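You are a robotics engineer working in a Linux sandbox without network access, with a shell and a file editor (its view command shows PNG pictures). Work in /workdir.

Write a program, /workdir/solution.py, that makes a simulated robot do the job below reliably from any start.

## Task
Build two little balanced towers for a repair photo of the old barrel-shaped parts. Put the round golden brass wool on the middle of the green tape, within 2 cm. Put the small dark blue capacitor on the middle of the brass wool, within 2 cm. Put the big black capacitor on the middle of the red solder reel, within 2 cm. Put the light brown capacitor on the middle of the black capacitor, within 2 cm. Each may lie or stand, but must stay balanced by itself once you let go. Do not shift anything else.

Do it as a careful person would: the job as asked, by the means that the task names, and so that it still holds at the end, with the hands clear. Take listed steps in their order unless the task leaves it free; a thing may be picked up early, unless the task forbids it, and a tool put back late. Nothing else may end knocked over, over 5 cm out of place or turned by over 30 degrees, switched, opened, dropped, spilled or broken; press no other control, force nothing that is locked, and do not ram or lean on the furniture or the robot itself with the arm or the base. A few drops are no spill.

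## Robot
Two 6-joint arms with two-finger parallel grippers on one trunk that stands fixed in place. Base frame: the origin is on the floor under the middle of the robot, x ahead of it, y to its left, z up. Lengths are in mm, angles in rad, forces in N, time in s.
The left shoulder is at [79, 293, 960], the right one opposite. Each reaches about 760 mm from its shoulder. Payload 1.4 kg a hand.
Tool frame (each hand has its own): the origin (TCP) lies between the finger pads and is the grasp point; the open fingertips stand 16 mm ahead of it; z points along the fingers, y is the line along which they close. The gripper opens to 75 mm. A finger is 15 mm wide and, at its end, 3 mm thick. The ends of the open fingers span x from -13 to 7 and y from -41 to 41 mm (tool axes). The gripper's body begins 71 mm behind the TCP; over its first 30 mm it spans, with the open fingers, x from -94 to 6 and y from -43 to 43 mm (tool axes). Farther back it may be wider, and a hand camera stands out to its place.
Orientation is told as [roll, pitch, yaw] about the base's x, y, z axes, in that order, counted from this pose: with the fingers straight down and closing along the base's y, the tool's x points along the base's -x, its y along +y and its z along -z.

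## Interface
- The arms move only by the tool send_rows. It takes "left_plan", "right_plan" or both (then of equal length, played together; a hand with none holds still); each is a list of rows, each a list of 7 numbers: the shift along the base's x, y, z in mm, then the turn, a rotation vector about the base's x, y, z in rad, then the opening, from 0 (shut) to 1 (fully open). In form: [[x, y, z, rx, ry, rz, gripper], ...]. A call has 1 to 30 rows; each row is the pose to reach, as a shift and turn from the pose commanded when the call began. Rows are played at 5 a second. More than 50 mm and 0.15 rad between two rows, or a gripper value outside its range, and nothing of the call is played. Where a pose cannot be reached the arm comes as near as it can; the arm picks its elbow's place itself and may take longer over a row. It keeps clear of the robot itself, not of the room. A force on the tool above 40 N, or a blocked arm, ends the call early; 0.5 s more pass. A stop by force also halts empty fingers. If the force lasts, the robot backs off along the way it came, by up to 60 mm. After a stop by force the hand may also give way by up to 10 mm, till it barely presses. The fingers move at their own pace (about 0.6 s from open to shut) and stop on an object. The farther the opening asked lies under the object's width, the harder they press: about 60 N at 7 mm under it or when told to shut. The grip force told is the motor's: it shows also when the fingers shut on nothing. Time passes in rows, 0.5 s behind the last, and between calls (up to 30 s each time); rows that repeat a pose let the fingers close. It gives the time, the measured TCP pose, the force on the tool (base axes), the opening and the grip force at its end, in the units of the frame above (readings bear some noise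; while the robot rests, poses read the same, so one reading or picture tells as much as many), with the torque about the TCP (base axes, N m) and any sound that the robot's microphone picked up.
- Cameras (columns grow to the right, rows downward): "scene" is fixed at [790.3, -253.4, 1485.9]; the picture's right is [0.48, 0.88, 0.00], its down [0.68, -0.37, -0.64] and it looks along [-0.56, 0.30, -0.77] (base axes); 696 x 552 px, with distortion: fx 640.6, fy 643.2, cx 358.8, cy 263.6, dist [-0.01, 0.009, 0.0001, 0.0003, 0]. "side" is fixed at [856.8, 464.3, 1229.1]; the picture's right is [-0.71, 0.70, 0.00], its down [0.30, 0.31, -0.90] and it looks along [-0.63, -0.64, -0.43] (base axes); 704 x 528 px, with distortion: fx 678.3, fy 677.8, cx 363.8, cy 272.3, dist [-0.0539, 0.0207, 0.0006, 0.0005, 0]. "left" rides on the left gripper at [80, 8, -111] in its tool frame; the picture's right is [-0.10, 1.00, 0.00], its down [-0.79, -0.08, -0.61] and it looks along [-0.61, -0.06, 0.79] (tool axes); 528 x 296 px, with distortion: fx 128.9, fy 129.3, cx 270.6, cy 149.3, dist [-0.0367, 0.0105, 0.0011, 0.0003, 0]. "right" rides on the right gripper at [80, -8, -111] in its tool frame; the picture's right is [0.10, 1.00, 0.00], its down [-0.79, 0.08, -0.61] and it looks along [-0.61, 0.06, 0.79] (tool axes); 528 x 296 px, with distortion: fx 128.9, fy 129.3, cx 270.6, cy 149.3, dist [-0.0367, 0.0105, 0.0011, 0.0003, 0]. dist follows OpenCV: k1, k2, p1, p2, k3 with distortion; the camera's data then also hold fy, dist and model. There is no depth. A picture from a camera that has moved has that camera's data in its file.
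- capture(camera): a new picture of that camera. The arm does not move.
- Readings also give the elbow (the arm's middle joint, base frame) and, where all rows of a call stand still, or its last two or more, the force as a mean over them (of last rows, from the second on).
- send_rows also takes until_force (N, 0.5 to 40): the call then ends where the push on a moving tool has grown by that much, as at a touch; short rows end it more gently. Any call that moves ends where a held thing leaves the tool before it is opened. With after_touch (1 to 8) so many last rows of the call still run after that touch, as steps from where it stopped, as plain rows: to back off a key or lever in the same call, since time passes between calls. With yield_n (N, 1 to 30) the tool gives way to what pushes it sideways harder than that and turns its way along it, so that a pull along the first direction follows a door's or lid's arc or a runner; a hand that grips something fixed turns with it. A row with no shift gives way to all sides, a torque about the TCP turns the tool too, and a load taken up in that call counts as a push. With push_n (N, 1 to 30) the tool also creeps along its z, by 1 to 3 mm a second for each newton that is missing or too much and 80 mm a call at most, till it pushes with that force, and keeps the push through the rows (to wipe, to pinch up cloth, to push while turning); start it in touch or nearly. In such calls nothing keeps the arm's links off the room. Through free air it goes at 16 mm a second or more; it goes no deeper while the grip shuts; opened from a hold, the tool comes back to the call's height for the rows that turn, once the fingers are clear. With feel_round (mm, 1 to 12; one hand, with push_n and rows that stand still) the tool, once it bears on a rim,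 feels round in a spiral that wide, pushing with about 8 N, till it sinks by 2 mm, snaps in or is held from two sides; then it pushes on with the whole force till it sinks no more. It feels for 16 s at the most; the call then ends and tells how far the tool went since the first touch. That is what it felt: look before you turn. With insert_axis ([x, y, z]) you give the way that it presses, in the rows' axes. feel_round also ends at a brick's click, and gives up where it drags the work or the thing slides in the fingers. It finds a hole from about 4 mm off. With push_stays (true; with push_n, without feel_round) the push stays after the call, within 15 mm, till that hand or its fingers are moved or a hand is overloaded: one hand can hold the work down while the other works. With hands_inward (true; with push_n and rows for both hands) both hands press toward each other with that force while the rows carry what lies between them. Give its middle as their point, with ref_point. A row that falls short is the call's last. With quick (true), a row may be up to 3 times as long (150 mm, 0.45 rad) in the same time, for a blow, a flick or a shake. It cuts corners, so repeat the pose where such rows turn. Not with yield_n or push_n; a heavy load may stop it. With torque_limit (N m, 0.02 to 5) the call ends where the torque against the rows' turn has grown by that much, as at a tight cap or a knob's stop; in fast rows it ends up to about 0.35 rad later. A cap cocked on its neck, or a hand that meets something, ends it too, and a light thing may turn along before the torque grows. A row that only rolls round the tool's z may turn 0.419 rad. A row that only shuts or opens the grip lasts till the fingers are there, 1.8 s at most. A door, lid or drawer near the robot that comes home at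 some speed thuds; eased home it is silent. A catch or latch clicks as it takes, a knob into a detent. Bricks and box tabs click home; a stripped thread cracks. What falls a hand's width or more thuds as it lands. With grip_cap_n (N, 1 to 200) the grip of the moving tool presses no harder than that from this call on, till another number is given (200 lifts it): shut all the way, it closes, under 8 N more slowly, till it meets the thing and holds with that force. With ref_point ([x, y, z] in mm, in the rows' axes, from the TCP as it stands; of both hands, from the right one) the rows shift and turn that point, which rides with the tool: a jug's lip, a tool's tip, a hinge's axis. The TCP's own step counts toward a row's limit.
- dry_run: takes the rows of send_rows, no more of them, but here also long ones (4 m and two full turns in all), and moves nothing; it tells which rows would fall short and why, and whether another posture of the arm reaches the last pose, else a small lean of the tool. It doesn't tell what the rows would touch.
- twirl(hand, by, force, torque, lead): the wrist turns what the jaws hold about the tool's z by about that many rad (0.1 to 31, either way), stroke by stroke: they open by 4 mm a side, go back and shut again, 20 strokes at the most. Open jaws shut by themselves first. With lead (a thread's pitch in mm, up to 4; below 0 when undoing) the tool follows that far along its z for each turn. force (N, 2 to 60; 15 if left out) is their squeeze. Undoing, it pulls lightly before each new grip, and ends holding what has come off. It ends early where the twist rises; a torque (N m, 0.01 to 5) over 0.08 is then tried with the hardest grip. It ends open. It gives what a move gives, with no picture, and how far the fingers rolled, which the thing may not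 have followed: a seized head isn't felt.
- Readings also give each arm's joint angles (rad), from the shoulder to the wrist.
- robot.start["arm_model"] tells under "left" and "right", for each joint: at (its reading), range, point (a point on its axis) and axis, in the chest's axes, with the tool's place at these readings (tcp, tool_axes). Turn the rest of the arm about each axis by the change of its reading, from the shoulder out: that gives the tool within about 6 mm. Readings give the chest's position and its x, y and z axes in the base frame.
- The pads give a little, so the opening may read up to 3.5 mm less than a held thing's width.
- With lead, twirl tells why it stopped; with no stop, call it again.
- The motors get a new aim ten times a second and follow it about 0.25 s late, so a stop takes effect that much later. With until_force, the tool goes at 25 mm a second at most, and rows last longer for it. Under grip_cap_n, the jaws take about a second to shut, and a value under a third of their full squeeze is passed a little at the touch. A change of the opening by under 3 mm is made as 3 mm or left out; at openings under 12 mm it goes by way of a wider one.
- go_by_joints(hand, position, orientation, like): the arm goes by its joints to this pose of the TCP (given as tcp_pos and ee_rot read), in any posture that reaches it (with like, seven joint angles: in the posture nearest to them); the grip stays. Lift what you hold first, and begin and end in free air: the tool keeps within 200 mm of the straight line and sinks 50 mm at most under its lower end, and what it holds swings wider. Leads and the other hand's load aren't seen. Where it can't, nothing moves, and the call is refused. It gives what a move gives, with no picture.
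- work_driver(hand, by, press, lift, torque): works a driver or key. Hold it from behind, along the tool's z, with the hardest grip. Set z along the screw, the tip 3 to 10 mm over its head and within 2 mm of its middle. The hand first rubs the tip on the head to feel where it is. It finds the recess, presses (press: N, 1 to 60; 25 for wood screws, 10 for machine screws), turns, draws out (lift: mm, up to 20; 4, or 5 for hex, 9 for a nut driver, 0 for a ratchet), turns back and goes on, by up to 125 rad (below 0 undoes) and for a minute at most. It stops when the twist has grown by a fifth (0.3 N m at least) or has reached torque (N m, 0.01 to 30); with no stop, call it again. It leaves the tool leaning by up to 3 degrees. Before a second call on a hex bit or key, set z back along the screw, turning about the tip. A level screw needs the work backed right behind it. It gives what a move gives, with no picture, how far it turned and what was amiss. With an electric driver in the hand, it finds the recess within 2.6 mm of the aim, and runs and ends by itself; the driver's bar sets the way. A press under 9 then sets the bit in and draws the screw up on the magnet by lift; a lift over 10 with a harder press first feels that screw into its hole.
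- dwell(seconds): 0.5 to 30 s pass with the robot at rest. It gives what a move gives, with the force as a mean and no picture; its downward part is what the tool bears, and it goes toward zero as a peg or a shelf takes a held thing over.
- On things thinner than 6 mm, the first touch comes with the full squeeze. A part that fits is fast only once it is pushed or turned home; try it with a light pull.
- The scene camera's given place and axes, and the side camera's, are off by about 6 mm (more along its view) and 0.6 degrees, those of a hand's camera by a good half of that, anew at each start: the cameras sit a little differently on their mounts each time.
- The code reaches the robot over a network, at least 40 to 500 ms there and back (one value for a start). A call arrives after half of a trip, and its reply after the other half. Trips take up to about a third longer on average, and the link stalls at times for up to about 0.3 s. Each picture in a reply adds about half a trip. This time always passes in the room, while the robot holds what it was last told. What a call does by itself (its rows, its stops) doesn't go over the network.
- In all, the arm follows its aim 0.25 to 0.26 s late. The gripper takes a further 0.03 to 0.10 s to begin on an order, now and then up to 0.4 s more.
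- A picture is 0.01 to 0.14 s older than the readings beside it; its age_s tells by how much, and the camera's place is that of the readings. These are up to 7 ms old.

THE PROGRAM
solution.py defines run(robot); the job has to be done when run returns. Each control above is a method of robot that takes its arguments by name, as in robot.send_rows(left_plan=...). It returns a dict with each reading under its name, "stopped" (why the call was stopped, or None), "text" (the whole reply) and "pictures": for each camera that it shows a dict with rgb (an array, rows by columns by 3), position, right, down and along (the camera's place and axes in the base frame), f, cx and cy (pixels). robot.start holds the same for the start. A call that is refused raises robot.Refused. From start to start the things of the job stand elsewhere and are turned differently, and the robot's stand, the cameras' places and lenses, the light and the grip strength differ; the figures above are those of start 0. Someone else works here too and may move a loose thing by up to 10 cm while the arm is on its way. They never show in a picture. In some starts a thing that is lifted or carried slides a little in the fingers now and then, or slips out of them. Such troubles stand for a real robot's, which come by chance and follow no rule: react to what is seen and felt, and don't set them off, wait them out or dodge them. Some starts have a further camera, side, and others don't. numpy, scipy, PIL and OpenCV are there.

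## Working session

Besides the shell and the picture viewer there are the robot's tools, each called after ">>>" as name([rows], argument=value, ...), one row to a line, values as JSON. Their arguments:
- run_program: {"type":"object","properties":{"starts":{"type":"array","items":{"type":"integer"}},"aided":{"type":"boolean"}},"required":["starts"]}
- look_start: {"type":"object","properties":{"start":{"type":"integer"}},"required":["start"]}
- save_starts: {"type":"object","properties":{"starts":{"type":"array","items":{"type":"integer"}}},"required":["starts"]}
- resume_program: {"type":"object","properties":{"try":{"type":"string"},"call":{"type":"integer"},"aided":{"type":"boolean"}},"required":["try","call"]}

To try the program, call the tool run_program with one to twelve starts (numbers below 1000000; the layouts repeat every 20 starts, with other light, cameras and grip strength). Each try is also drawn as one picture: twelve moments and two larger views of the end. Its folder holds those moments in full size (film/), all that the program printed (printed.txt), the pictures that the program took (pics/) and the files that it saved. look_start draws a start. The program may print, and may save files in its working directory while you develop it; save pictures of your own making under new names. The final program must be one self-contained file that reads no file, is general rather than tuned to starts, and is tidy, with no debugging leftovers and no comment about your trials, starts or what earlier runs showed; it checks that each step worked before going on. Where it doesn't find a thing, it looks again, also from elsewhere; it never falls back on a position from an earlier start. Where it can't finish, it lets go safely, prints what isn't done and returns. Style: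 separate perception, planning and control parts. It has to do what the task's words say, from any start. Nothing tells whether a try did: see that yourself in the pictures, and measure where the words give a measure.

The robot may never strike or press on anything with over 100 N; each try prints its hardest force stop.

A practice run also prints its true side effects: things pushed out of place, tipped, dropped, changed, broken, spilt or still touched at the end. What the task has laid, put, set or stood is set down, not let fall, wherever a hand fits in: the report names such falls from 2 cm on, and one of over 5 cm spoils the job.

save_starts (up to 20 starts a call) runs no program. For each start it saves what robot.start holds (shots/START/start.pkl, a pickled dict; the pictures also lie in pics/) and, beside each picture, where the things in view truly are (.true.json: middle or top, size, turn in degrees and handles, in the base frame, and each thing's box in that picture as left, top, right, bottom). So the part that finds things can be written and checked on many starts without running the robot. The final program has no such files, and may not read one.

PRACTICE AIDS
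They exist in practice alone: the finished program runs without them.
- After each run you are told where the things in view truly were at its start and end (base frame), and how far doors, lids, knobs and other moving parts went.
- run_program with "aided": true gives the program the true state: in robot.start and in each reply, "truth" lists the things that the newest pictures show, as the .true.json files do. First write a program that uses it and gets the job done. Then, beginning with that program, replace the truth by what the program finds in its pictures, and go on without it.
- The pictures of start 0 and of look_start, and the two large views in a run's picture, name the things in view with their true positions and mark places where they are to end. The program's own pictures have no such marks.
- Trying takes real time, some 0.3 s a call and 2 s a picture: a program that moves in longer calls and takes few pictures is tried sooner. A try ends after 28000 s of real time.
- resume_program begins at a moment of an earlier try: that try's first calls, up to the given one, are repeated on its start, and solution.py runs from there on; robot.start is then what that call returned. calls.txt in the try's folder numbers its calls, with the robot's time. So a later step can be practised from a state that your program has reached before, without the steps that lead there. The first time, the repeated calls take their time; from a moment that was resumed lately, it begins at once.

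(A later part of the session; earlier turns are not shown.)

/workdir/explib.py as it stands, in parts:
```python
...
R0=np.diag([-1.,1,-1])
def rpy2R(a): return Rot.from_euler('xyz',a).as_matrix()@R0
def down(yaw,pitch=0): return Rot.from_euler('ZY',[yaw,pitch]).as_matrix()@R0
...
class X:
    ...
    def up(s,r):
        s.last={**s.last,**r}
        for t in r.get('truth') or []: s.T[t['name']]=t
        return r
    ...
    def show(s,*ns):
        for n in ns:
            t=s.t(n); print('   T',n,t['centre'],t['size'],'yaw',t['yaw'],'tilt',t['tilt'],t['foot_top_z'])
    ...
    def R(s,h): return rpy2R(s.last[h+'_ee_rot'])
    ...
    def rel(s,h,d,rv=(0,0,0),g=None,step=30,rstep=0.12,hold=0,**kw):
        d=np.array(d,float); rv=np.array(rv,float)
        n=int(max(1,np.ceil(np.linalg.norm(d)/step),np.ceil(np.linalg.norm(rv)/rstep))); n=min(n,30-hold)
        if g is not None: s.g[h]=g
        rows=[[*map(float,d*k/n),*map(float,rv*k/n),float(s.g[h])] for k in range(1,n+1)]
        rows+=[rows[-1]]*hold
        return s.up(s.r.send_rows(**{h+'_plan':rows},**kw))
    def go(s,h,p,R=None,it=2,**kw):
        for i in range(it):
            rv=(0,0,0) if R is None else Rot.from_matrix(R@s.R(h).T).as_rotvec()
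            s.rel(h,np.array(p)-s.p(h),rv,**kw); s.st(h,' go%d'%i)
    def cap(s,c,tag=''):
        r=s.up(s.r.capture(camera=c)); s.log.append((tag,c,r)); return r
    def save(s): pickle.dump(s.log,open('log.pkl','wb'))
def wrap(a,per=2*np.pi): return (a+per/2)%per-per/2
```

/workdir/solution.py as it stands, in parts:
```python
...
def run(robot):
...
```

View /workdir/runs/002_start0/film.png

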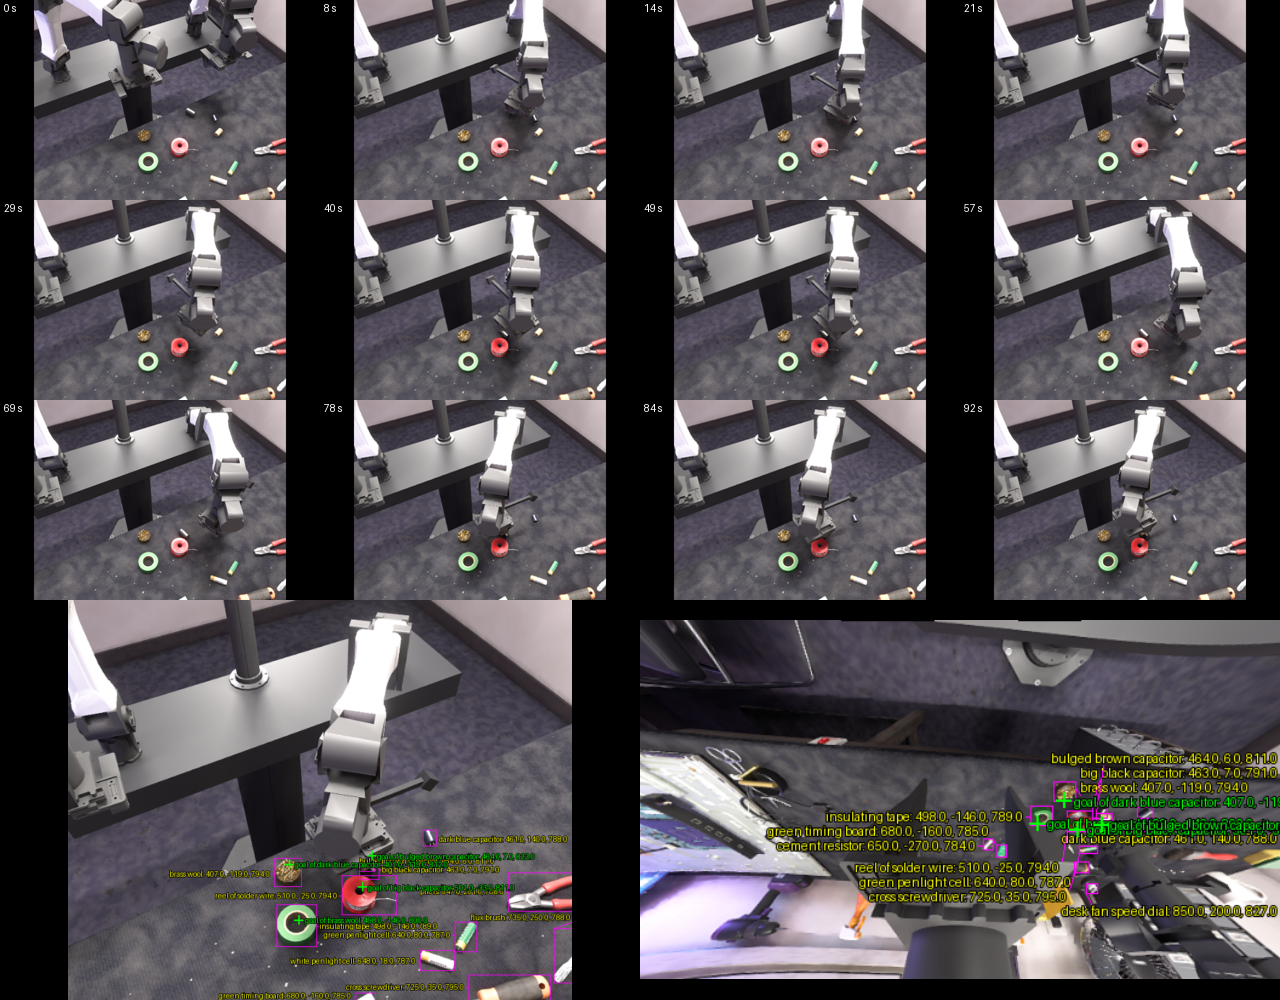

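```bash
cd /workdir
python3 - <<'E'
import pickle,cv2,numpy as np
L=pickle.load(open('runs/002_start0/log.pkl','rb'))
for i,(t,c,r) in enumerate(L): print(i,t,c,end=' | ')
sel=[1,2,5,6]
sel+=[i for i,(t,c,r) in enumerate(L) if t in('lower','open')][-2:]
ims=[cv2.resize(L[i][2]['pictures'][L[i][1]]['rgb'][20:260,130:410,::-1],None,fx=2.3,fy=2.3,interpolation=cv2.INTER_CUBIC) for i in sel]
cv2.imwrite('v/a.jpg',np.vstack([np.hstack(ims[:3]),np.hstack(ims[3:6])]))
print(L[1][2]['text'][:1500])
E
```

```text
0  scene | 1 above100 left | 2 above45 left | 3 at left | 4  side | 5 closed left | 6 lifted left | 7  scene | 8  scene | 9 near left | 10 near left | 11 lower left | 12 lower left | 13 lower left | 14 lower left | 15 lower left | 16 lower left | 17  side | 18 open left | 19  side | 20  side | 21  scene | 22 above100 left | 23 above45 left | 24 at left | 25  side | 26 closed left | 27 lifted left | 28  scene | 29  scene | 30 near left | 31 near left | 32 lower left | 33 lower left | 34  side | 35 open left | 36  side | 37  side | taken
```

View /workdir/v/a.jpg

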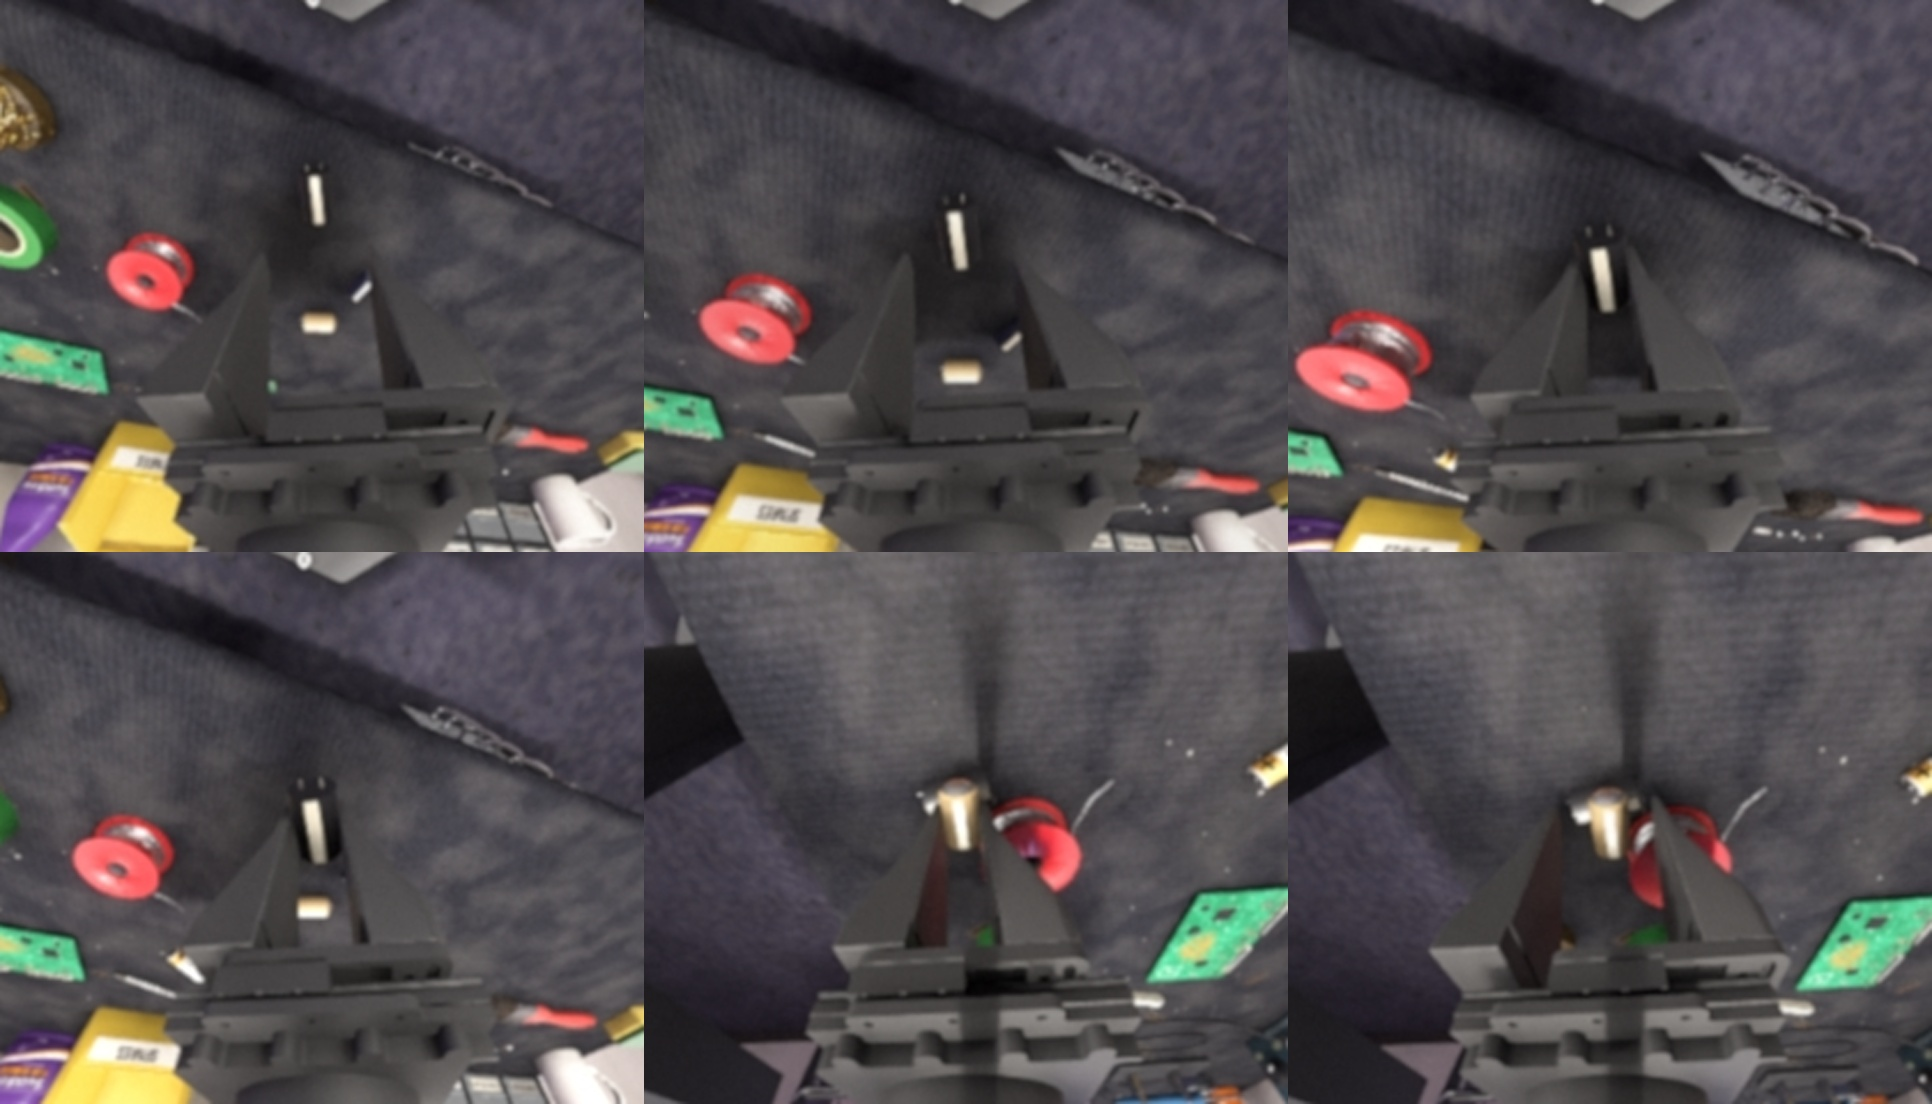

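```bash
cd /workdir; cat explib.py > solution.py; cat >> solution.py <<'E'
def run(robot):
    x=X(robot); h='left'
    x.st=lambda *a:None
    r=x.rel('right',[-30,-250,30])
    def pick(n):
        x.cap('scene'); x.cap(h); c=x.c(n); y=wrap(np.radians(x.t(n)['yaw'])+0.5,np.pi)-0.5
        x.go(h,c+[0,0,60],down(y),g=0.55)
        x.go(h,c+[0,0,11],down(y),step=10,it=3)
        x.rel(h,[0,0,0],g=0,hold=5,grip_cap_n=15)
        x.rel(h,[0,0,50]); x.cap(h); x.show(n)
    def place(n,xy,ztop,R):
        x.go(h,[*xy,ztop+40],R); x.cap(h)
        x.rel(h,[*(xy-x.c(n)[:2]),ztop+6-x.t(n)['foot_top_z'][0]],step=10); x.cap(h)
        for i in range(6):
            x.rel(h,[*(0.7*(xy-x.c(n)[:2])),-2.5]);  x.cap(h)
            if x.t(n)['foot_top_z'][0]<=ztop: break
        print('before release'); x.show(n,'black')
        x.rel(h,[0,0,0],g=0.5,hold=3); x.cap(h); x.show(n)
        x.rel(h,[0,0,60],step=15)
        x.up(robot.dwell(seconds=8)); x.cap(h); x.show(n,'black')
    for off in [2,3.5,5,7,9]:
        print('=== offset',off)
        pick('brown')
        a=np.radians(x.t('black')['yaw'])
        place('brown',x.c('black')[:2]+off*np.array([-np.sin(a),np.cos(a)]),x.t('black')['foot_top_z'][1],down(a))
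        if x.c('brown')[2]<800: break
    x.cap('side')
    for roll in [10,20,35]:
        print('=== roll',roll)
        pick('blue')
        a=np.radians(-15)
        place('blue',np.array([450,160.]),780,Rot.from_euler('ZX',[a,np.radians(roll)]).as_matrix()@R0)
    x.cap('side')
    x.save()
E
```

```text
(no output)
```

>>> run_program(starts=[0], aided=true)

```text
start 0: the program ran to its end; ended at 262 s after 191 calls; force stops 0; side effects: none; picture: runs/003_start0/film.png
truly, at the start (base frame, mm): brass wool middle [407.0, -119.0, 794.0], turned -109.0 degrees; insulating tape middle [498.0, -146.0, 789.0], turned 173.0 degrees; dark blue capacitor middle [461.0, 140.0, 788.0], turned 165.0 degrees; big black capacitor middle [396.0, 77.0, 791.0], turned 25.0 degrees; reel of solder wire middle [510.0, -25.0, 794.0], turned 8.0 degrees; bulged brown capacitor middle [514.0, 119.0, 789.0], turned 108.0 degrees; pliers middle [647.0, 261.0, 788.0], turned -106.0 degrees; green penlight cell middle [640.0, 80.0, 787.0], turned -66.0 degrees; white penlight cell middle [648.0, 18.0, 787.0], turned -138.0 degrees; green timing board middle [680.0, -160.0, 785.0], turned -90.0 degrees; cement resistor middle [650.0, -270.0, 784.0], turned -20.0 degrees; flux brush middle [735.0, 250.0, 788.0], turned -77.0 degrees; cross screwdriver middle [725.0, 35.0, 795.0], turned -107.0 degrees
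truly, at the end (base frame, mm): brass wool middle [407.0, -119.0, 794.0], turned -109.0 degrees; insulating tape middle [498.0, -146.0, 789.0], turned 173.0 degrees; dark blue capacitor middle [457.0, 177.0, 788.0], turned 163.0 degrees; big black capacitor middle [396.0, 76.0, 791.0], turned 25.0 degrees; reel of solder wire middle [510.0, -25.0, 794.0], turned 8.0 degrees; bulged brown capacitor middle [381.0, 104.0, 789.0], turned -154.0 degrees; green penlight cell middle [640.0, 80.0, 787.0], turned -66.0 degrees; pliers middle [647.0, 261.0, 788.0], turned -106.0 degrees; white penlight cell middle [648.0, 18.0, 787.0], turned -138.0 degrees; cross screwdriver middle [725.0, 35.0, 795.0], turned -107.0 degrees; flux brush middle [735.0, 250.0, 788.0], turned -77.0 degrees; dusting brush middle [637.0, 490.0, 788.0], turned -89.0 degrees; green timing board middle [680.0, -160.0, 785.0], turned -90.0 degrees; desk fan speed dial middle [850.0, 200.0, 827.0], turned to 0.0 degrees (shut 0.0, open 120.0); block battery middle [785.0, 385.0, 804.0], turned -55.0 degrees; cement resistor middle [650.0, -270.0, 784.0], turned -20.0 degrees
truly, parts that move: desk fan vanes turns from 0 (shut) to 180 (open) degrees: 0 at the start, 0 to 0 on the way, 0 at the end; desk fan speed dial turns from 0 (shut) to 120 (open) degrees: 0 at the start, 0 to 0 on the way, 0 at the end; top drawer chest drawer slides from 0 (shut) to 315 (open) mm: 0 at the start, 0 to 0 on the way, 0 at the end
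.0] [34.0, 18.0, 18.0] yaw -156.0 tilt 1 [802.0, 820.0]
   T black [396.0, 77.0, 791.0] [37.0, 22.0, 22.0] yaw 25.0 tilt 0 [780.0, 802.0]
   T brown [395.0, 79.0, 811.0] [34.0, 18.0, 18.0] yaw -156.0 tilt 0 [802.0, 820.0]
   T brown [395.0, 79.0, 811.0] [34.0, 18.0, 18.0] yaw -156.0 tilt 0 [802.0, 820.0]
   T black [396.0, 76.0, 791.0] [37.0, 22.0, 22.0] yaw 25.0 tilt 0 [780.0, 802.0]
=== offset 5
   T brown [390.0, 82.0, 851.0] [34.0, 18.0, 18.0] yaw -157.0 tilt 12 [840.0, 861.0]
before release
   T brown [394.0, 81.0, 814.0] [34.0, 18.0, 18.0] yaw -156.0 tilt 14 [802.0, 825.0]
   T black [396.0, 76.0, 791.0] [37.0, 22.0, 22.0] yaw 25.0 tilt 0 [780.0, 802.0]
   T brown [390.0, 89.0, 806.0] [34.0, 18.0, 18.0] yaw -155.0 tilt 64 [794.0, 818.0]
   T brown [381.0, 104.0, 789.0] [34.0, 18.0, 18.0] yaw -154.0 tilt 135 [776.0, 802.0]
   T black [396.0, 76.0, 791.0] [37.0, 22.0, 22.0] yaw 25.0 tilt 0 [780.0, 802.0]
=== roll 10
   T blue [456.0, 142.0, 825.0] [28.0, 16.0, 16.0] yaw 164.0 tilt 2 [817.0, 834.0]
before release
   T blue [450.0, 160.0, 790.0] [28.0, 16.0, 16.0] yaw 165.0 tilt 10 [780.0, 800.0]
   T black [396.0, 76.0, 791.0] [37.0, 22.0, 22.0] yaw 25.0 tilt 0 [780.0, 802.0]
   T blue [450.0, 162.0, 788.0] [28.0, 16.0, 16.0] yaw 165.0 tilt 0 [780.0, 796.0]
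   T blue [450.0, 162.0, 788.0] [28.0, 16.0, 16.0] yaw 165.0 tilt 0 [780.0, 796.0]
   T black [396.0, 76.0, 791.0] [37.0, 22.0, 22.0] yaw 25.0 tilt 0 [780.0, 802.0]
=== roll 20
   T blue [448.0, 164.0, 828.0] [28.0, 16.0, 16.0] yaw 165.0 tilt 1 [820.0, 837.0]
before release
   T blue [451.0, 159.0, 791.0] [28.0, 16.0, 16.0] yaw 164.0 tilt 20 [781.0, 802.0]
   T black [396.0, 76.0, 791.0] [37.0, 22.0, 22.0] yaw 25.0 tilt 0 [780.0, 802.0]
   T blue [453.0, 169.0, 788.0] [28.0, 16.0, 16.0] yaw 164.0 tilt 45 [777.0, 799.0]
   T blue [453.0, 169.0, 788.0] [28.0, 16.0, 16.0] yaw 164.0 tilt 45 [777.0, 799.0]
   T black [396.0, 76.0, 791.0] [37.0, 22.0, 22.0] yaw 25.0 tilt 0 [780.0, 802.0]
=== roll 35
   T blue [451.0, 170.0, 830.0] [28.0, 16.0, 16.0] yaw 164.0 tilt 43 [818.0, 841.0]
before release
   T blue [451.0, 159.0, 793.0] [28.0, 16.0, 16.0] yaw 164.0 tilt 7 [784.0, 802.0]
   T black [396.0, 76.0, 791.0] [37.0, 22.0, 22.0] yaw 25.0 tilt 0 [780.0, 802.0]
   T blue [457.0, 177.0, 788.0] [28.0, 16.0, 16.0] yaw 163.0 tilt 135 [777.0, 799.0]
   T blue [457.0, 177.0, 788.0] [28.0, 16.0, 16.0] yaw 163.0 tilt 135 [777.0, 799.0]
   T black [396.0, 76.0, 791.0] [37.0, 22.0, 22.0] yaw 25.0 tilt 0 [780.0, 802.0]
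```

```bash
cd /workdir; head -18 runs/003_start0/printed.txt
```

```text
=== offset 2
   T brown [518.0, 117.0, 846.0] [34.0, 18.0, 18.0] yaw 108.0 tilt 1 [837.0, 855.0]
before release
   T brown [396.0, 78.0, 814.0] [34.0, 18.0, 18.0] yaw -155.0 tilt 2 [805.0, 824.0]
   T black [396.0, 77.0, 791.0] [37.0, 22.0, 22.0] yaw 25.0 tilt 0 [780.0, 802.0]
   T brown [396.0, 78.0, 811.0] [34.0, 18.0, 18.0] yaw -155.0 tilt 0 [802.0, 820.0]
   T brown [396.0, 78.0, 811.0] [34.0, 18.0, 18.0] yaw -155.0 tilt 0 [802.0, 820.0]
   T black [396.0, 77.0, 791.0] [37.0, 22.0, 22.0] yaw 25.0 tilt 0 [780.0, 802.0]
=== offset 3.5
   T brown [392.0, 81.0, 853.0] [34.0, 18.0, 18.0] yaw -156.0 tilt 1 [843.0, 862.0]
before release
   T brown [394.0, 79.0, 811.0] [34.0, 18.0, 18.0] yaw -156.0 tilt 1 [802.0, 820.0]
   T black [396.0, 77.0, 791.0] [37.0, 22.0, 22.0] yaw 25.0 tilt 0 [780.0, 802.0]
   T brown [395.0, 79.0, 811.0] [34.0, 18.0, 18.0] yaw -156.0 tilt 0 [802.0, 820.0]
   T brown [395.0, 79.0, 811.0] [34.0, 18.0, 18.0] yaw -156.0 tilt 0 [802.0, 820.0]
   T black [396.0, 76.0, 791.0] [37.0, 22.0, 22.0] yaw 25.0 tilt 0 [780.0, 802.0]
=== offset 5
   T brown [390.0, 82.0, 851.0] [34.0, 18.0, 18.0] yaw -157.0 tilt 12 [840.0, 861.0]
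```

```bash
cd /workdir; cat explib.py > solution.py; cat >> solution.py <<'E'
def run(robot):
    x=X(robot); h='left'
    x.st=lambda *a:None
    D=[]
    cp=x.p(h); cR=x.R(h)
    def mv(d,rv=(0,0,0),tag='',**kw):
        nonlocal cp,cR
        r=x.rel(h,d,rv,**kw); cp=cp+d; cR=Rot.from_rotvec(rv).as_matrix()@cR
        D.append((tag,cp.copy(),cR.copy(),{k:v for k,v in r.items() if k not in('truth','text','pictures')}))
    x.rel('right',np.array([270,-450,1000])-x.p('right'))
    mv(np.zeros(3),tag='zero')
    Rt=down(np.radians(-30),np.radians(-30))
    mv(np.array([500,40,870])-cp,Rot.from_matrix(Rt@cR.T).as_rotvec(),tag='go')
    for i in range(4): mv(np.zeros(3),tag='stay')
    for ax in range(3):
        for s in [1]*7+[-1]*7:
            d=np.zeros(3); d[ax]=s; mv(d,tag='step%d'%ax)
    rng=np.random.default_rng(0)
    for i in range(20):
        mv(rng.uniform(-15,15,3)-(cp-[500,40,870])*0.5,tag='rand',step=10,hold=int(i>=10)*3)
        if i%3==0: mv(np.zeros(3),tag='stay')
    pickle.dump(D,open('D.pkl','wb'))
    # camera views for calibration
    for p,yaw,pit in [([400,100,900],0,0),([420,60,880],-45,-20),([500,40,900],-30,-30),([520,60,880],10,-40),([400,120,880],60,-10),([420,80,880],-90,-25)]:
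        x.go(h,p,down(np.radians(yaw),np.radians(pit))); x.log.append(('st',h,dict(x.last,pictures=None))); x.cap(h,'cal')
    x.go(h,[270,450,1000],down(0),it=1); x.cap('scene','clear'); x.cap('side','clear')
    h='right'
    x.go(h,[380,-200,950],down(0),it=1)
    for p,yaw,pit in [([400,-100,900],0,0),([420,-60,880],45,-20),([500,-40,900],30,-30),([520,-60,880],-10,-40),([400,-120,880],-60,-10),([420,-80,880],90,-25)]:
        x.go(h,p,down(np.radians(yaw),np.radians(pit))); x.log.append(('st',h,dict(x.last,pictures=None))); x.cap(h,'cal')
    x.save()
E
```

```text
(no output)
```

>>> run_program(starts=[6,13], aided=true)

```text
start 6: the program ran to its end; ended at 132 s after 116 calls; force stops 0; side effects: none; picture: runs/004_start6/film.png
truly, at the start (base frame, mm): brass wool middle [505.0, -189.0, 794.0], turned 87.0 degrees; insulating tape middle [598.0, -92.0, 789.0], turned -90.0 degrees; dark blue capacitor middle [512.0, -26.0, 788.0], turned -79.0 degrees; big black capacitor middle [570.0, 98.0, 791.0], turned 166.0 degrees; reel of solder wire middle [573.0, -1.0, 794.0], turned -93.0 degrees; bulged brown capacitor middle [502.0, -91.0, 789.0], turned -146.0 degrees; green penlight cell middle [690.0, 30.0, 787.0], turned -66.0 degrees; pliers middle [697.0, 211.0, 788.0], turned -106.0 degrees; white penlight cell middle [698.0, -32.0, 787.0], turned -138.0 degrees
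truly, at the end (base frame, mm): brass wool middle [505.0, -189.0, 794.0], turned 87.0 degrees; insulating tape middle [598.0, -92.0, 789.0], turned -90.0 degrees; dark blue capacitor middle [512.0, -26.0, 788.0], turned -79.0 degrees; big black capacitor middle [570.0, 98.0, 791.0], turned 166.0 degrees; reel of solder wire middle [573.0, -1.0, 794.0], turned -93.0 degrees; bulged brown capacitor middle [502.0, -91.0, 789.0], turned -146.0 degrees; white penlight cell middle [698.0, -32.0, 787.0], turned -138.0 degrees; green penlight cell middle [690.0, 30.0, 787.0], turned -66.0 degrees; green timing board middle [730.0, -210.0, 785.0], turned -90.0 degrees; cross screwdriver middle [775.0, -15.0, 795.0], turned -107.0 degrees; cement resistor middle [700.0, -320.0, 784.0], turned -20.0 degrees; pliers middle [697.0, 211.0, 788.0], turned -106.0 degrees
truly, parts that move: desk fan speed dial turns from 0 (shut) to 120 (open) degrees: 0 at the start, 0 to 0 on the way, 0 at the end

start 13: the program ran to its end; ended at 140 s after 116 calls; force stops 0; side effects: none; picture: runs/004_start13/film.png
truly, at the start (base frame, mm): brass wool middle [389.0, -91.0, 794.0], turned 77.0 degrees; insulating tape middle [571.0, -207.0, 789.0], turned -125.0 degrees; dark blue capacitor middle [494.0, 83.0, 788.0], turned -155.0 degrees; big black capacitor middle [432.0, 93.0, 791.0], turned 20.0 degrees; reel of solder wire middle [575.0, 0.0, 794.0], turned -91.0 degrees; bulged brown capacitor middle [365.0, 23.0, 789.0], turned -87.0 degrees; green penlight cell middle [640.0, 30.0, 787.0], turned -66.0 degrees; pliers middle [647.0, 211.0, 788.0], turned -106.0 degrees; white penlight cell middle [648.0, -32.0, 787.0], turned -138.0 degrees
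truly, at the end (base frame, mm): brass wool middle [389.0, -91.0, 794.0], turned 77.0 degrees; insulating tape middle [571.0, -207.0, 789.0], turned -125.0 degrees; dark blue capacitor middle [494.0, 83.0, 788.0], turned -155.0 degrees; big black capacitor middle [432.0, 93.0, 791.0], turned 20.0 degrees; reel of solder wire middle [575.0, 0.0, 794.0], turned -91.0 degrees; bulged brown capacitor middle [365.0, 23.0, 789.0], turned -87.0 degrees; white penlight cell middle [648.0, -32.0, 787.0], turned -138.0 degrees; green penlight cell middle [640.0, 30.0, 787.0], turned -66.0 degrees; green timing board middle [680.0, -210.0, 785.0], turned -90.0 degrees; cross screwdriver middle [725.0, -15.0, 795.0], turned -107.0 degrees; cement resistor middle [650.0, -320.0, 784.0], turned -20.0 degrees; pliers middle [647.0, 211.0, 788.0], turned -106.0 degrees; dusting brush middle [637.0, 440.0, 788.0], turned -89.0 degrees; sponge middle [610.0, 640.0, 796.0]; flux brush middle [735.0, 200.0, 788.0], turned -77.0 degrees
truly, parts that move: desk fan speed dial turns from 0 (shut) to 120 (open) degrees: 0 at the start, 0 to 0 on the way, 0 at the end; desk fan vanes turns from 0 (shut) to 180 (open) degrees: 0 at the start, 0 to 0 on the way, 0 at the end
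```

```bash
cd /workdir; mkdir -p src; cat > src/kin.py <<'E'
import numpy as np
from scipy.spatial.transform import Rotation as Rot
UP=np.array([0.,0,1])
def wrap(a, period=2*np.pi):
    return (a + period / 2) % period - period / 2
def turn(axis, angle):
    return Rot.from_rotvec(np.multiply.outer(angle, axis)).as_matrix()
class Kinematics:
    """Forward and closed-form inverse kinematics of one arm, from the robot's own arm model."""

    JOINTS = [0, 1, 3, 4, 5, 6]

    def __init__(self, model, chest):
        self.at = np.array(model["at"])[self.JOINTS]
        self.limits = np.array(model["range"])[self.JOINTS]
        self.points = np.array(model["point"])[self.JOINTS] + chest
        self.axes = np.array(model["axis"], float)[self.JOINTS]
        self.axes /= np.linalg.norm(self.axes, axis=1, keepdims=True)
        self.tcp = np.array(model["tcp"]) + chest
        self.tool = Rot.from_matrix(np.array(model["tool_axes"]).T).as_matrix()
        self.base = self.points[0]
        side, swing, roll = self.axes[1], self.axes[4], self.axes[5]
        wrist = self.points[5] + roll * ((self.points[4] - self.points[5]) @ roll)
        self.wrist_in_tool = self.tool.T @ (wrist - self.tcp)
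        ahead = np.cross(side, UP)
        self.azimuth = np.arctan2(ahead[1], ahead[0])
        chain = np.vstack([self.points[1:4], wrist]) - self.base
        chain = chain @ ahead + 1j * chain[:, 2]
        self.shoulder, self.links = chain[0], np.diff(chain)
        self.wrist_frame = np.column_stack([side, swing, np.cross(side, swing)])
        third = self.wrist_frame[:, 2]
        self.roll_sign = np.sign(roll @ third)
        self.swing_offset = np.arcsin(self.roll_sign * roll @ side)

    def forward(self, q):
        p, R = self.tcp, self.tool
        for j in reversed(range(6)):
            T = turn(self.axes[j], q[j] - self.at[j])
            p, R = self.points[j] + T @ (p - self.points[j]), T @ R
        return p, R

    def inverse(self, p, R):
        """Joint angles for one pose or many, and the reach left over in mm (below 0: too far)."""
        w = p + R @ self.wrist_in_tool - self.base
        pan = wrap(np.arctan2(w[..., 1], w[..., 0]) - self.azimuth)
        rest = turn(UP, -pan) @ R @ self.tool.T @ turn(self.axes[4], self.swing_offset)
        M = self.wrist_frame.T @ rest @ self.wrist_frame
        pitch = np.arctan2(-M[..., 1, 2], M[..., 2, 2])
        swing = np.arcsin(np.clip(M[..., 0, 2], -1, 1)) - self.swing_offset
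        roll = np.arctan2(-M[..., 0, 1], M[..., 0, 0]) * self.roll_sign
        span = (np.hypot(w[..., 0], w[..., 1]) + 1j * w[..., 2]
                - self.links[2] * np.exp(-1j * pitch) - self.shoulder)
        upper, fore, dist = abs(self.links[0]), abs(self.links[1]), abs(span)
        lift = np.arccos(np.clip((upper**2 + dist**2 - fore**2) / (2 * upper * dist), -1, 1))
        bend = np.arccos(np.clip((dist**2 - upper**2 - fore**2) / (2 * upper * fore), -1, 1))
        first = np.angle(self.links[0]) - np.angle(span) - lift
        second = bend - np.angle(self.links[0] / self.links[1])
        change = np.stack([pan * self.axes[0, 2], first, second, pitch - first - second, swing, roll], -1)
        q = self.at + change
        q[..., 5] = wrap(q[..., 5])
        return q, upper + fore - dist
E
cat > an1.py <<'E'
import sys; sys.path.insert(0,'src')
from kin import *; from explib import rpy2R; import pickle
np.set_printoptions(precision=1,suppress=True,linewidth=200)
s=pickle.load(open('shots/6/start.pkl','rb'))
for h in ['left','right']:
    K=Kinematics(s['arm_model'][h],np.array([0,0,960.]))
    rng=np.random.default_rng(0)
    e=[]
    for i in range(50):
        q=K.at+rng.uniform(-.6,.6,6); p,R=K.forward(q); e.append(K.inverse(p,R)[0]-q)
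    print(h,np.abs(e).max(0)*1000,K.wrist_in_tool,K.shoulder,abs(K.links))
K=Kinematics(s['arm_model']['left'],np.array([0,0,960.]))
D=pickle.load(open(sys.argv[1]+'/D.pkl','rb'))
for tag,cp,cR,r in D:
    p=np.array(r['left_tcp_pos']);R=rpy2R(r['left_ee_rot'])
    q=K.inverse(p,R)[0]; qc=K.inverse(cp,cR)[0]; qr=np.array(r['left_joint angles'])[K.JOINTS]
    print(tag,cp,p-cp,'dq',(q-qc)*1000,'q',(q*1000)%100,'F',np.round(r['left_wrist_force']))
print((q-qr)*1000)
E
python3 an1.py runs/004_start6
```

```text
left [0.3 0.1 0.1 0.  0.2 0.3] [ -44.     0.  -166.3] (20.00248420959996+40.89999999999998j) [264.  252.2  74. ]
right [0.2 0.  0.1 0.1 0.2 0.2] [ -44.    -0.  -166.3] (20.064389369652655+40.89999999999998j) [264.  252.3  74. ]
zero [314.  110.4 966.1] [0.  0.  0.1] dq [ 0.  -0.  -0.4  0.4  0.   0. ] q [63.   7.2 24.   5.  62.4 60. ] F [-0. -1.  0.]
go [500.  40. 870.] [-3.1  1.5  1.7] dq [  3.  -12.4  12.6   3.5   7.8   1.4] q [37.7 65.2  9.  47.5 84.1 11. ] F [-2.  1.  1.]
stay [500.  40. 870.] [-3.   1.5  1.8] dq [  2.9 -12.2  11.8   4.1   7.7   1.3] q [37.6 65.4  8.2 48.1 84.1 10.9] F [-4.  3.  0.]
stay [500.  40. 870.] [-3.   1.5  1.8] dq [  2.9 -12.2  11.8   4.1   7.7   1.3] q [37.6 65.4  8.2 48.1 84.1 10.9] F [-4.  2. -0.]
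stay [500.  40. 870.] [-2.9  1.5  1.8] dq [  2.8 -11.9  11.3   4.3   7.6   1.2] q [37.5 65.7  7.6 48.3 84.  10.8] F [-4.  2.  0.]
stay [500.  40. 870.] [-2.9  1.5  1.8] dq [  2.8 -11.9  11.3   4.3   7.6   1.2] q [37.5 65.7  7.6 48.3 84.  10.8] F [-4.  2. -0.]
step0 [501.  40. 870.] [-3.8  1.5  1.8] dq [  3.7 -15.   16.5   2.2   8.1   2.1] q [37.4 66.1  7.  48.6 84.  10.8] F [-4.  2. -1.]
step0 [502.  40. 870.] [-4.   1.1  2.5] dq [  4.7 -17.3  18.2   0.8   8.6   2.9] q [37.2 67.2  2.9 49.5 83.9 10.6] F [-6.  2.  1.]
step0 [503.  40. 870.] [-2.9  0.5  2.1] dq [  4.6 -13.5  14.3  -1.1   8.6   2.8] q [36.  74.4 93.2 50.  83.3  9.6] F [-5.  2. -0.]
step0 [504.  40. 870.] [-2.   0.3  3.4] dq [  4.  -14.8  12.4  -2.    8.3   2.2] q [34.4 76.7 85.4 51.5 82.5  8.1] F [-4.  2. -1.]
step0 [505.  40. 870.] [-1.9 -0.3  3. ] dq [  5.  -14.5  14.3  -6.2   8.8   3.1] q [34.3 80.5 81.4 49.8 82.5  8. ] F [-5.  1. -1.]
step0 [506.  40. 870.] [-1.6 -0.9  3.9] dq [  5.6 -14.8  12.   -5.5   8.7   2.8] q [33.9 83.6 73.1 52.9 81.8  6.8] F [-5.  3.  0.]
step0 [507.  40. 870.] [-2.2 -0.9  4.4] dq [  7.  -17.5  14.4  -5.2  11.3   3.9] q [34.1 84.5 69.5 55.6 83.9  7. ] F [-5.  2.  0.]
step0 [506.  40. 870.] [-1.2 -0.9  4.5] dq [  5.9 -14.    8.2  -2.5  10.8   3. ] q [34.1 84.4 69.3 55.9 83.9  7. ] F [-4.  2. -0.]
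step0 [505.  40. 870.] [-0.2 -0.9  4.4] dq [  4.8 -10.4   2.5  -0.4  10.3   2.1] q [34.1 84.5 69.5 55.6 83.9  7. ] F [-3.  2.  0.]
step0 [504.  40. 870.] [ 0.7 -1.   4.5] dq [ 4.1 -7.2 -3.5  2.3  9.9  1.4] q [34.4 84.3 69.5 55.8 84.1  7.3] F [ 0. -1.  1.]
step0 [503.  40. 870.] [ 1.4 -1.2  4.1] dq [ 3.7 -3.9 -7.3  2.9  9.7  1.1] q [35.1 84.1 71.5 54.  84.4  7.9] F [ 0. -1.  1.]
step0 [502.  40. 870.] [ 0.6 -0.2  2. ] dq [ 2.3 -0.7 -6.5  5.9  8.  -0.1] q [34.9 83.8 78.2 54.6 83.3  7.7] F [ 2. -2.  1.]
step0 [501.  40. 870.] [ 0.   0.7 -0.4] dq [ 1.6  2.1 -3.   4.6  8.1 -1.6] q [35.2 83.1 87.5 51.  83.9  7.1] F [ 4. -2. -1.]
step0 [500.  40. 870.] [ 0.7  0.4 -0.7] dq [ 1.4  6.3 -9.2  7.6  7.9 -1.7] q [36.1 83.9 87.1 51.6 84.3  7.9] F [ 3. -1.  1.]
step1 [500.  41. 870.] [-0.1  0.  -1.3] dq [ 3.   6.6 -8.   8.   8.7 -0.3] q [35.8 82.2 91.7 50.7 84.2  7.7] F [ 3. -2.  0.]
step1 [500.  42. 870.] [-1.  -0.3 -3. ] dq [  4.5  11.  -10.3  12.    9.5   1. ] q [35.5 84.5 92.8 53.3 84.   7.4] F [-0. -0. -0.]
step1 [500.  43. 870.] [-0.3  0.2 -2.9] dq [ 2.9 10.6 -9.4  9.4  9.2  0.5] q [32.1 82.1 97.1 49.3 82.8  5.3] F [ 4. -2.  1.]
step1 [500.  44. 870.] [-0.1 -0.3 -3.1] dq [  3.6  14.1 -15.2  13.7   9.6   1.1] q [30.9 83.7 94.7 52.2 82.2  4.3] F [ 6. -4.  1.]
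step1 [500.  45. 870.] [-1.3 -0.3 -4.9] dq [ 4.9 14.5 -9.3 10.4 10.2  2.2] q [30.4 82.   3.9 47.7 82.   3.8] F [ 4. -2.  0.]
step1 [500.  46. 870.] [-1.3 -0.2 -5.5] dq [  4.9  16.6 -11.   12.   10.7   3. ] q [28.4 82.2  5.5 47.9 81.5  3. ] F [ 2. -3. -1.]
step1 [500.  47. 870.] [-0.8 -0.3 -5.6] dq [  4.5  18.6 -13.9  12.9  10.5   2.7] q [26.2 82.2  5.9 47.5 80.4  1.1] F [ 4. -3. -1.]
step1 [500.  46. 870.] [-1.1  0.6 -5.8] dq [ 3.9 16.1 -8.8 10.4 12.2  2.2] q [27.4 81.6  7.7 46.3 83.   2.1] F [ 6. -4. -0.]
step1 [500.  45. 870.] [-1.3  1.3 -5.9] dq [ 2.8 14.1 -5.1  8.7 11.6  1.2] q [28.2 81.6  8.  45.9 83.4  2.8] F [ 3. -2. -0.]
step1 [500.  44. 870.] [-2.1  1.5 -5.6] dq [ 3.1 10.6 -0.5  7.5 10.8 -0.2] q [30.4 80.1  9.3 46.1 83.5  3. ] F [ 3. -2. -1.]
step1 [500.  43. 870.] [-2.3  2.2 -5.6] dq [ 2.   8.5  3.   6.1 10.2 -1.2] q [31.2 80.1  9.5 46.1 83.8  3.7] F [ 1. -1. -1.]
step1 [500.  42. 870.] [-2.1  2.8 -5.7] dq [ 0.1  8.1  4.1  5.4  7.3 -4.5] q [31.2 81.6  7.2 46.7 81.9  1.9] F [ 1. -0. -1.]
step1 [500.  41. 870.] [-2.2  3.5 -5.7] dq [-1.1  6.3  7.   4.2  6.7 -5.6] q [31.8 81.9  6.8 46.9 82.2  2.5] F [-1.  1. -1.]
step1 [500.  40. 870.] [-1.3  3.7 -4.4] dq [-2.   2.6 10.  -0.9  7.2 -6.4] q [32.7 80.2  6.3 43.1 83.6  3.2] F [-3.  1. -1.]
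step2 [500.  40. 871.] [ 0.5  2.7 -3.4] dq [-2.5  5.4  2.6 -1.5  6.  -6.8] q [32.2 82.  96.6 46.  82.4  2.8] F [-4.  3. -0.]
step2 [500.  40. 872.] [ 0.9  1.9 -3. ] dq [-1.5  6.3  0.2 -1.9  6.6 -5.9] q [33.3 81.8 91.9 48.9 82.9  3.7] F [-1.  2. -1.]
step2 [500.  40. 873.] [ 0.9  1.9 -3.9] dq [-1.5  7.3  2.3 -4.9  6.6 -5.9] q [33.3 81.7 91.6 49.3 82.9  3.7] F [-2.  2. -1.]
step2 [500.  40. 874.] [ 0.8  1.9 -4.8] dq [-1.7  7.8  5.  -8.2  5.4 -6.1] q [33.  81.2 92.  49.4 81.8  3.5] F [-1.  1. -2.]
step2 [500.  40. 875.] [ 0.   2.9 -6.2] dq [-2.7  7.8  9.4 -8.7  4.9 -7. ] q [32.  80.2 94.  52.3 81.3  2.7] F [-2.  0. -2.]
step2 [500.  40. 876.] [-0.5  2.8 -7.2] dq [-2.   9.  10.9 -9.3  5.3 -6.4] q [32.8 80.4 93.1 55.1 81.7  3.3] F [-1.  1. -1.]
step2 [500.  40. 877.] [ 0.2  2.4 -6.3] dq [-2.  11.2  3.5 -4.1  5.3 -6.4] q [32.7 81.6 83.3 63.7 81.7  3.3] F [-2.  1. -2.]
step2 [500.  40. 876.] [ 0.2  2.4 -5.2] dq [-2.   8.4  4.3 -4.2  5.3 -6.4] q [32.7 79.8 86.5 60.3 81.7  3.3] F [-2.  1. -2.]
step2 [500.  40. 875.] [ 0.1  2.1 -4.1] dq [-1.3  7.6  1.2 -0.2  5.6 -5.8] q [33.4 80.  85.8 60.8 82.   3.8] F [ 0.  0. -1.]
step2 [500.  40. 874.] [ 0.1  2.1 -3.1] dq [-1.3  6.6 -1.1  3.2  5.6 -5.8] q [33.4 80.  85.8 60.8 82.   3.8] F [ 0. -0. -0.]
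step2 [500.  40. 873.] [ 0.5  1.9 -2. ] dq [-1.4  5.5 -3.3  4.3  5.6 -5.9] q [33.3 80.  86.1 58.5 82.   3.8] F [ 3. -1. -1.]
step2 [500.  40. 872.] [ 0.4  1.5 -1. ] dq [-0.7  4.9 -6.4  8.   4.9 -7. ] q [34.  80.4 85.3 58.8 81.3  2.6] F [ 6. -4.  2.]
step2 [500.  40. 871.] [ 0.8  1.7 -0.2] dq [-1.3  3.4 -6.4  7.6  5.6 -5.8] q [33.4 79.9 87.6 55.  82.   3.8] F [ 2. -0.  0.]
step2 [500.  40. 870.] [0.9 1.3 0.7] dq [-0.7  2.8 -8.7  9.5  5.9 -5.3] q [34.  80.4 87.6 53.6 82.3  4.4] F [ 4. -1.  1.]
rand [504.1  33.1 856.2] [-0.2  4.2  2.7] dq [-6.  -5.3 -4.7 18.6  0.2 -8.1] q [36.8 16.1 73.7 36.7 80.7  8.6] F [-5.  2.  2.]
stay [504.1  33.1 856.2] [0.2 3.3 3. ] dq [-5.  -5.  -5.6 16.1 -0.2 -9. ] q [37.9 16.5 72.9 34.2 80.2  7.7] F [-4.  3.  0.]
rand [487.6  45.9 875.5] [ 3.3 -0.8 -3.8] dq [ -0.7  21.6 -21.6   5.6   2.9  -3.5] q [36.7 39.3 51.3 33.1 80.6  8.5] F [ 7. -4.  0.]
rand [497.   49.9 874.1] [-1.  -0.8  0. ] dq [ 4.  -3.8  7.  -5.5  6.3  4. ] q [23.6 39.4 43.8 32.3 75.1  0.5] F [-4.  1. -0.]
rand [511.5  54.4 857.1] [-4.1  0.3  2.5] dq [  4.6 -12.6   8.9  10.2   5.2   5.3] q [ 0.3 91.5 13.6 19.6 62.1 81.2] F [-2.  2.  0.]
stay [511.5  54.4 857.1] [-4.   0.3  2.4] dq [  4.5 -12.1   8.5  10.1   5.2   5.2] q [ 0.2 91.9 13.2 19.5 62.1 81.1] F [-5.  2.  0.]
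rand [516.5  33.2 870.4] [-1.   0.6  3.6] dq [ -1.4 -15.9  15.8  -8.3  -5.4  -4.1] q [28.1 34.5 86.2 88.8 68.4  0.9] F [-7.  5. -0.]
rand [498.5  47.5 871.5] [-1.6 -1.4 -4.1] dq [ 2.8 12.9 -9.3 10.  -3.3  1.2] q [25.2 68.8 17.2 45.5 66.9  0.2] F [ 5. -3.  0.]
rand [493.2  41.4 856.6] [1.7 2.  1.5] dq [-6.7  0.9 -8.3  9.  -7.1 -7. ] q [32.8 68.8 59.8 90.9 71.7  6.8] F [ 3. -2.  1.]
stay [493.2  41.4 856.6] [1.5 2.1 1. ] dq [-6.7  2.2 -9.2 10.5 -7.1 -7. ] q [32.8 70.2 58.9 92.4 71.7  6.8] F [ 1. -1.  1.]
rand [485.4  45.8 867.7] [ 2.2  0.4 -5.1] dq [ -4.7  17.9 -10.5  -0.9  -7.1  -7. ] q [35.4 37.7 91.3 95.6 72.   7.3] F [ 8. -5. -1.]
rand [496.1  39.4 883.8] [0.3 0.6 2. ] dq [ -3.4 -11.1  13.5 -12.9  -8.3  -6. ] q [36.6 40.6 96.8 70.2 70.7  8.3] F [-8.  5. -1.]
rand [512.5  45.3 881.4] [-1.1 -2.4  3.3] dq [ 5.6 -9.5  5.4 -4.4  3.6  6.3] q [17.3 90.7 17.3  1.6 68.5 96. ] F [-7.  4. -1.]
stay [512.5  45.3 881.4] [-1.  -2.3  3.4] dq [ 5.4 -9.4  4.9 -3.9  3.4  6. ] q [17.1 90.8 16.8  2.  68.3 95.8] F [-6.  3. -1.]
rand [511.9  39.3 864.8] [ 2.5 -0.4  7.6] dq [ -2.   -8.7 -12.1   8.4  -1.8  -2.9] q [21.2 17.6 23.  65.  68.9 96.8] F [0. 1. 1.]
rand [512.6  40.4 861.7] [ 1.5 -0.8  6.6] dq [ -0.1  -6.3 -13.7  12.6  -0.3  -0.5] q [20.4 23.5 27.9 59.2 69.  96.9] F [-1.  1.  2.]
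rand [505.9  51.9 878.9] [ 1.3 -3.1 -4.6] dq [  5.3  18.4 -13.3  -1.5   5.5   5.9] q [11.6 83.6 67.4 70.5 67.6 91. ] F [ 4. -3. -1.]
stay [505.9  51.9 878.9] [ 1.3 -3.1 -4.6] dq [  5.3  18.4 -13.3  -1.5   5.5   5.9] q [11.6 83.6 67.4 70.5 67.6 91. ] F [ 5. -3. -1.]
rand [498.7  48.1 869.1] [ 0.6  2.  -5.8] dq [ -3.9  20.8 -17.4  16.2  -1.   -5.6] q [17.2 78.7 15.6 43.3 68.6 92.3] F [ 5. -2.  0.]
rand [502.2  39.2 866.3] [0.9 2.2 5. ] dq [ -6.1 -11.2   0.1   5.6  -6.8  -8.3] q [27.7 79.6 89.5 43.5 69.2  0.6] F [-4.  3.  1.]
rand [512.8  31.4 871.8] [1.2 1.9 4.6] dq [ -6.4 -11.5   4.   -1.   -8.9  -8.5] q [30.2 27.9 87.9 93.8 68.4  2.8] F [-4.  4.  0.]
stay [512.8  31.4 871.8] [1.2 1.8 4.7] dq [ -6.2 -11.3   3.4  -0.5  -8.8  -8.3] q [30.4 28.  87.2 94.3 68.5  2.9] F [-5.  4. -1.]
rand [493.9  45.7 879.5] [ 0.7  0.4 -4. ] dq [ -3.1  16.9 -15.9  12.5  -6.3  -3.9] q [27.7 52.3 11.6 67.7 68.1  2.3] F [ 5. -3.  0.]
rand [489.1  54.1 861.5] [-1.6  0.1 -5.8] dq [  1.1  17.1 -10.3  12.9  -0.6   2.3] q [21.1 41.1 10.3 86.2 68.4 99.2] F [ 3. -3. -0.]
rand [489.7  36.6 864.3] [0.3 1.4 4.2] dq [ -4.8 -13.5   7.8  -2.9  -7.9  -7.2] q [47.9 42.9 63.3  3.4 77.4 18. ] F [-4.  4. -0.]
stay [489.7  36.6 864.3] [0.3 1.3 4.2] dq [ -4.2 -14.8  10.7  -6.4  -6.6  -6.7] q [48.4 41.5 66.2 99.8 78.7 18.5] F [-5.  3. -1.]
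rand [503.7  30.2 853.7] [0.8 0.2 4.4] dq [ -2.3 -11.6   5.3  -4.2  -4.7  -3.3] q [46.2 17.6 81.   9.  78.6 18.2] F [-5.  3.  0.]
[ 0.2  0.6 -0.  -1.   0.6  1.2]
```

```bash
cd /workdir
python3 - <<'E'
import pickle,cv2,numpy as np
L=pickle.load(open('runs/004_start13/log.pkl','rb'))
ims=[r['pictures'][c]['rgb'][...,::-1] for t,c,r in L if t=='cal']
cv2.imwrite('v/a.jpg',np.vstack([np.hstack(ims[i*3:i*3+3]) for i in range(4)]),[1,93])
E
```

```text
(no output)
```

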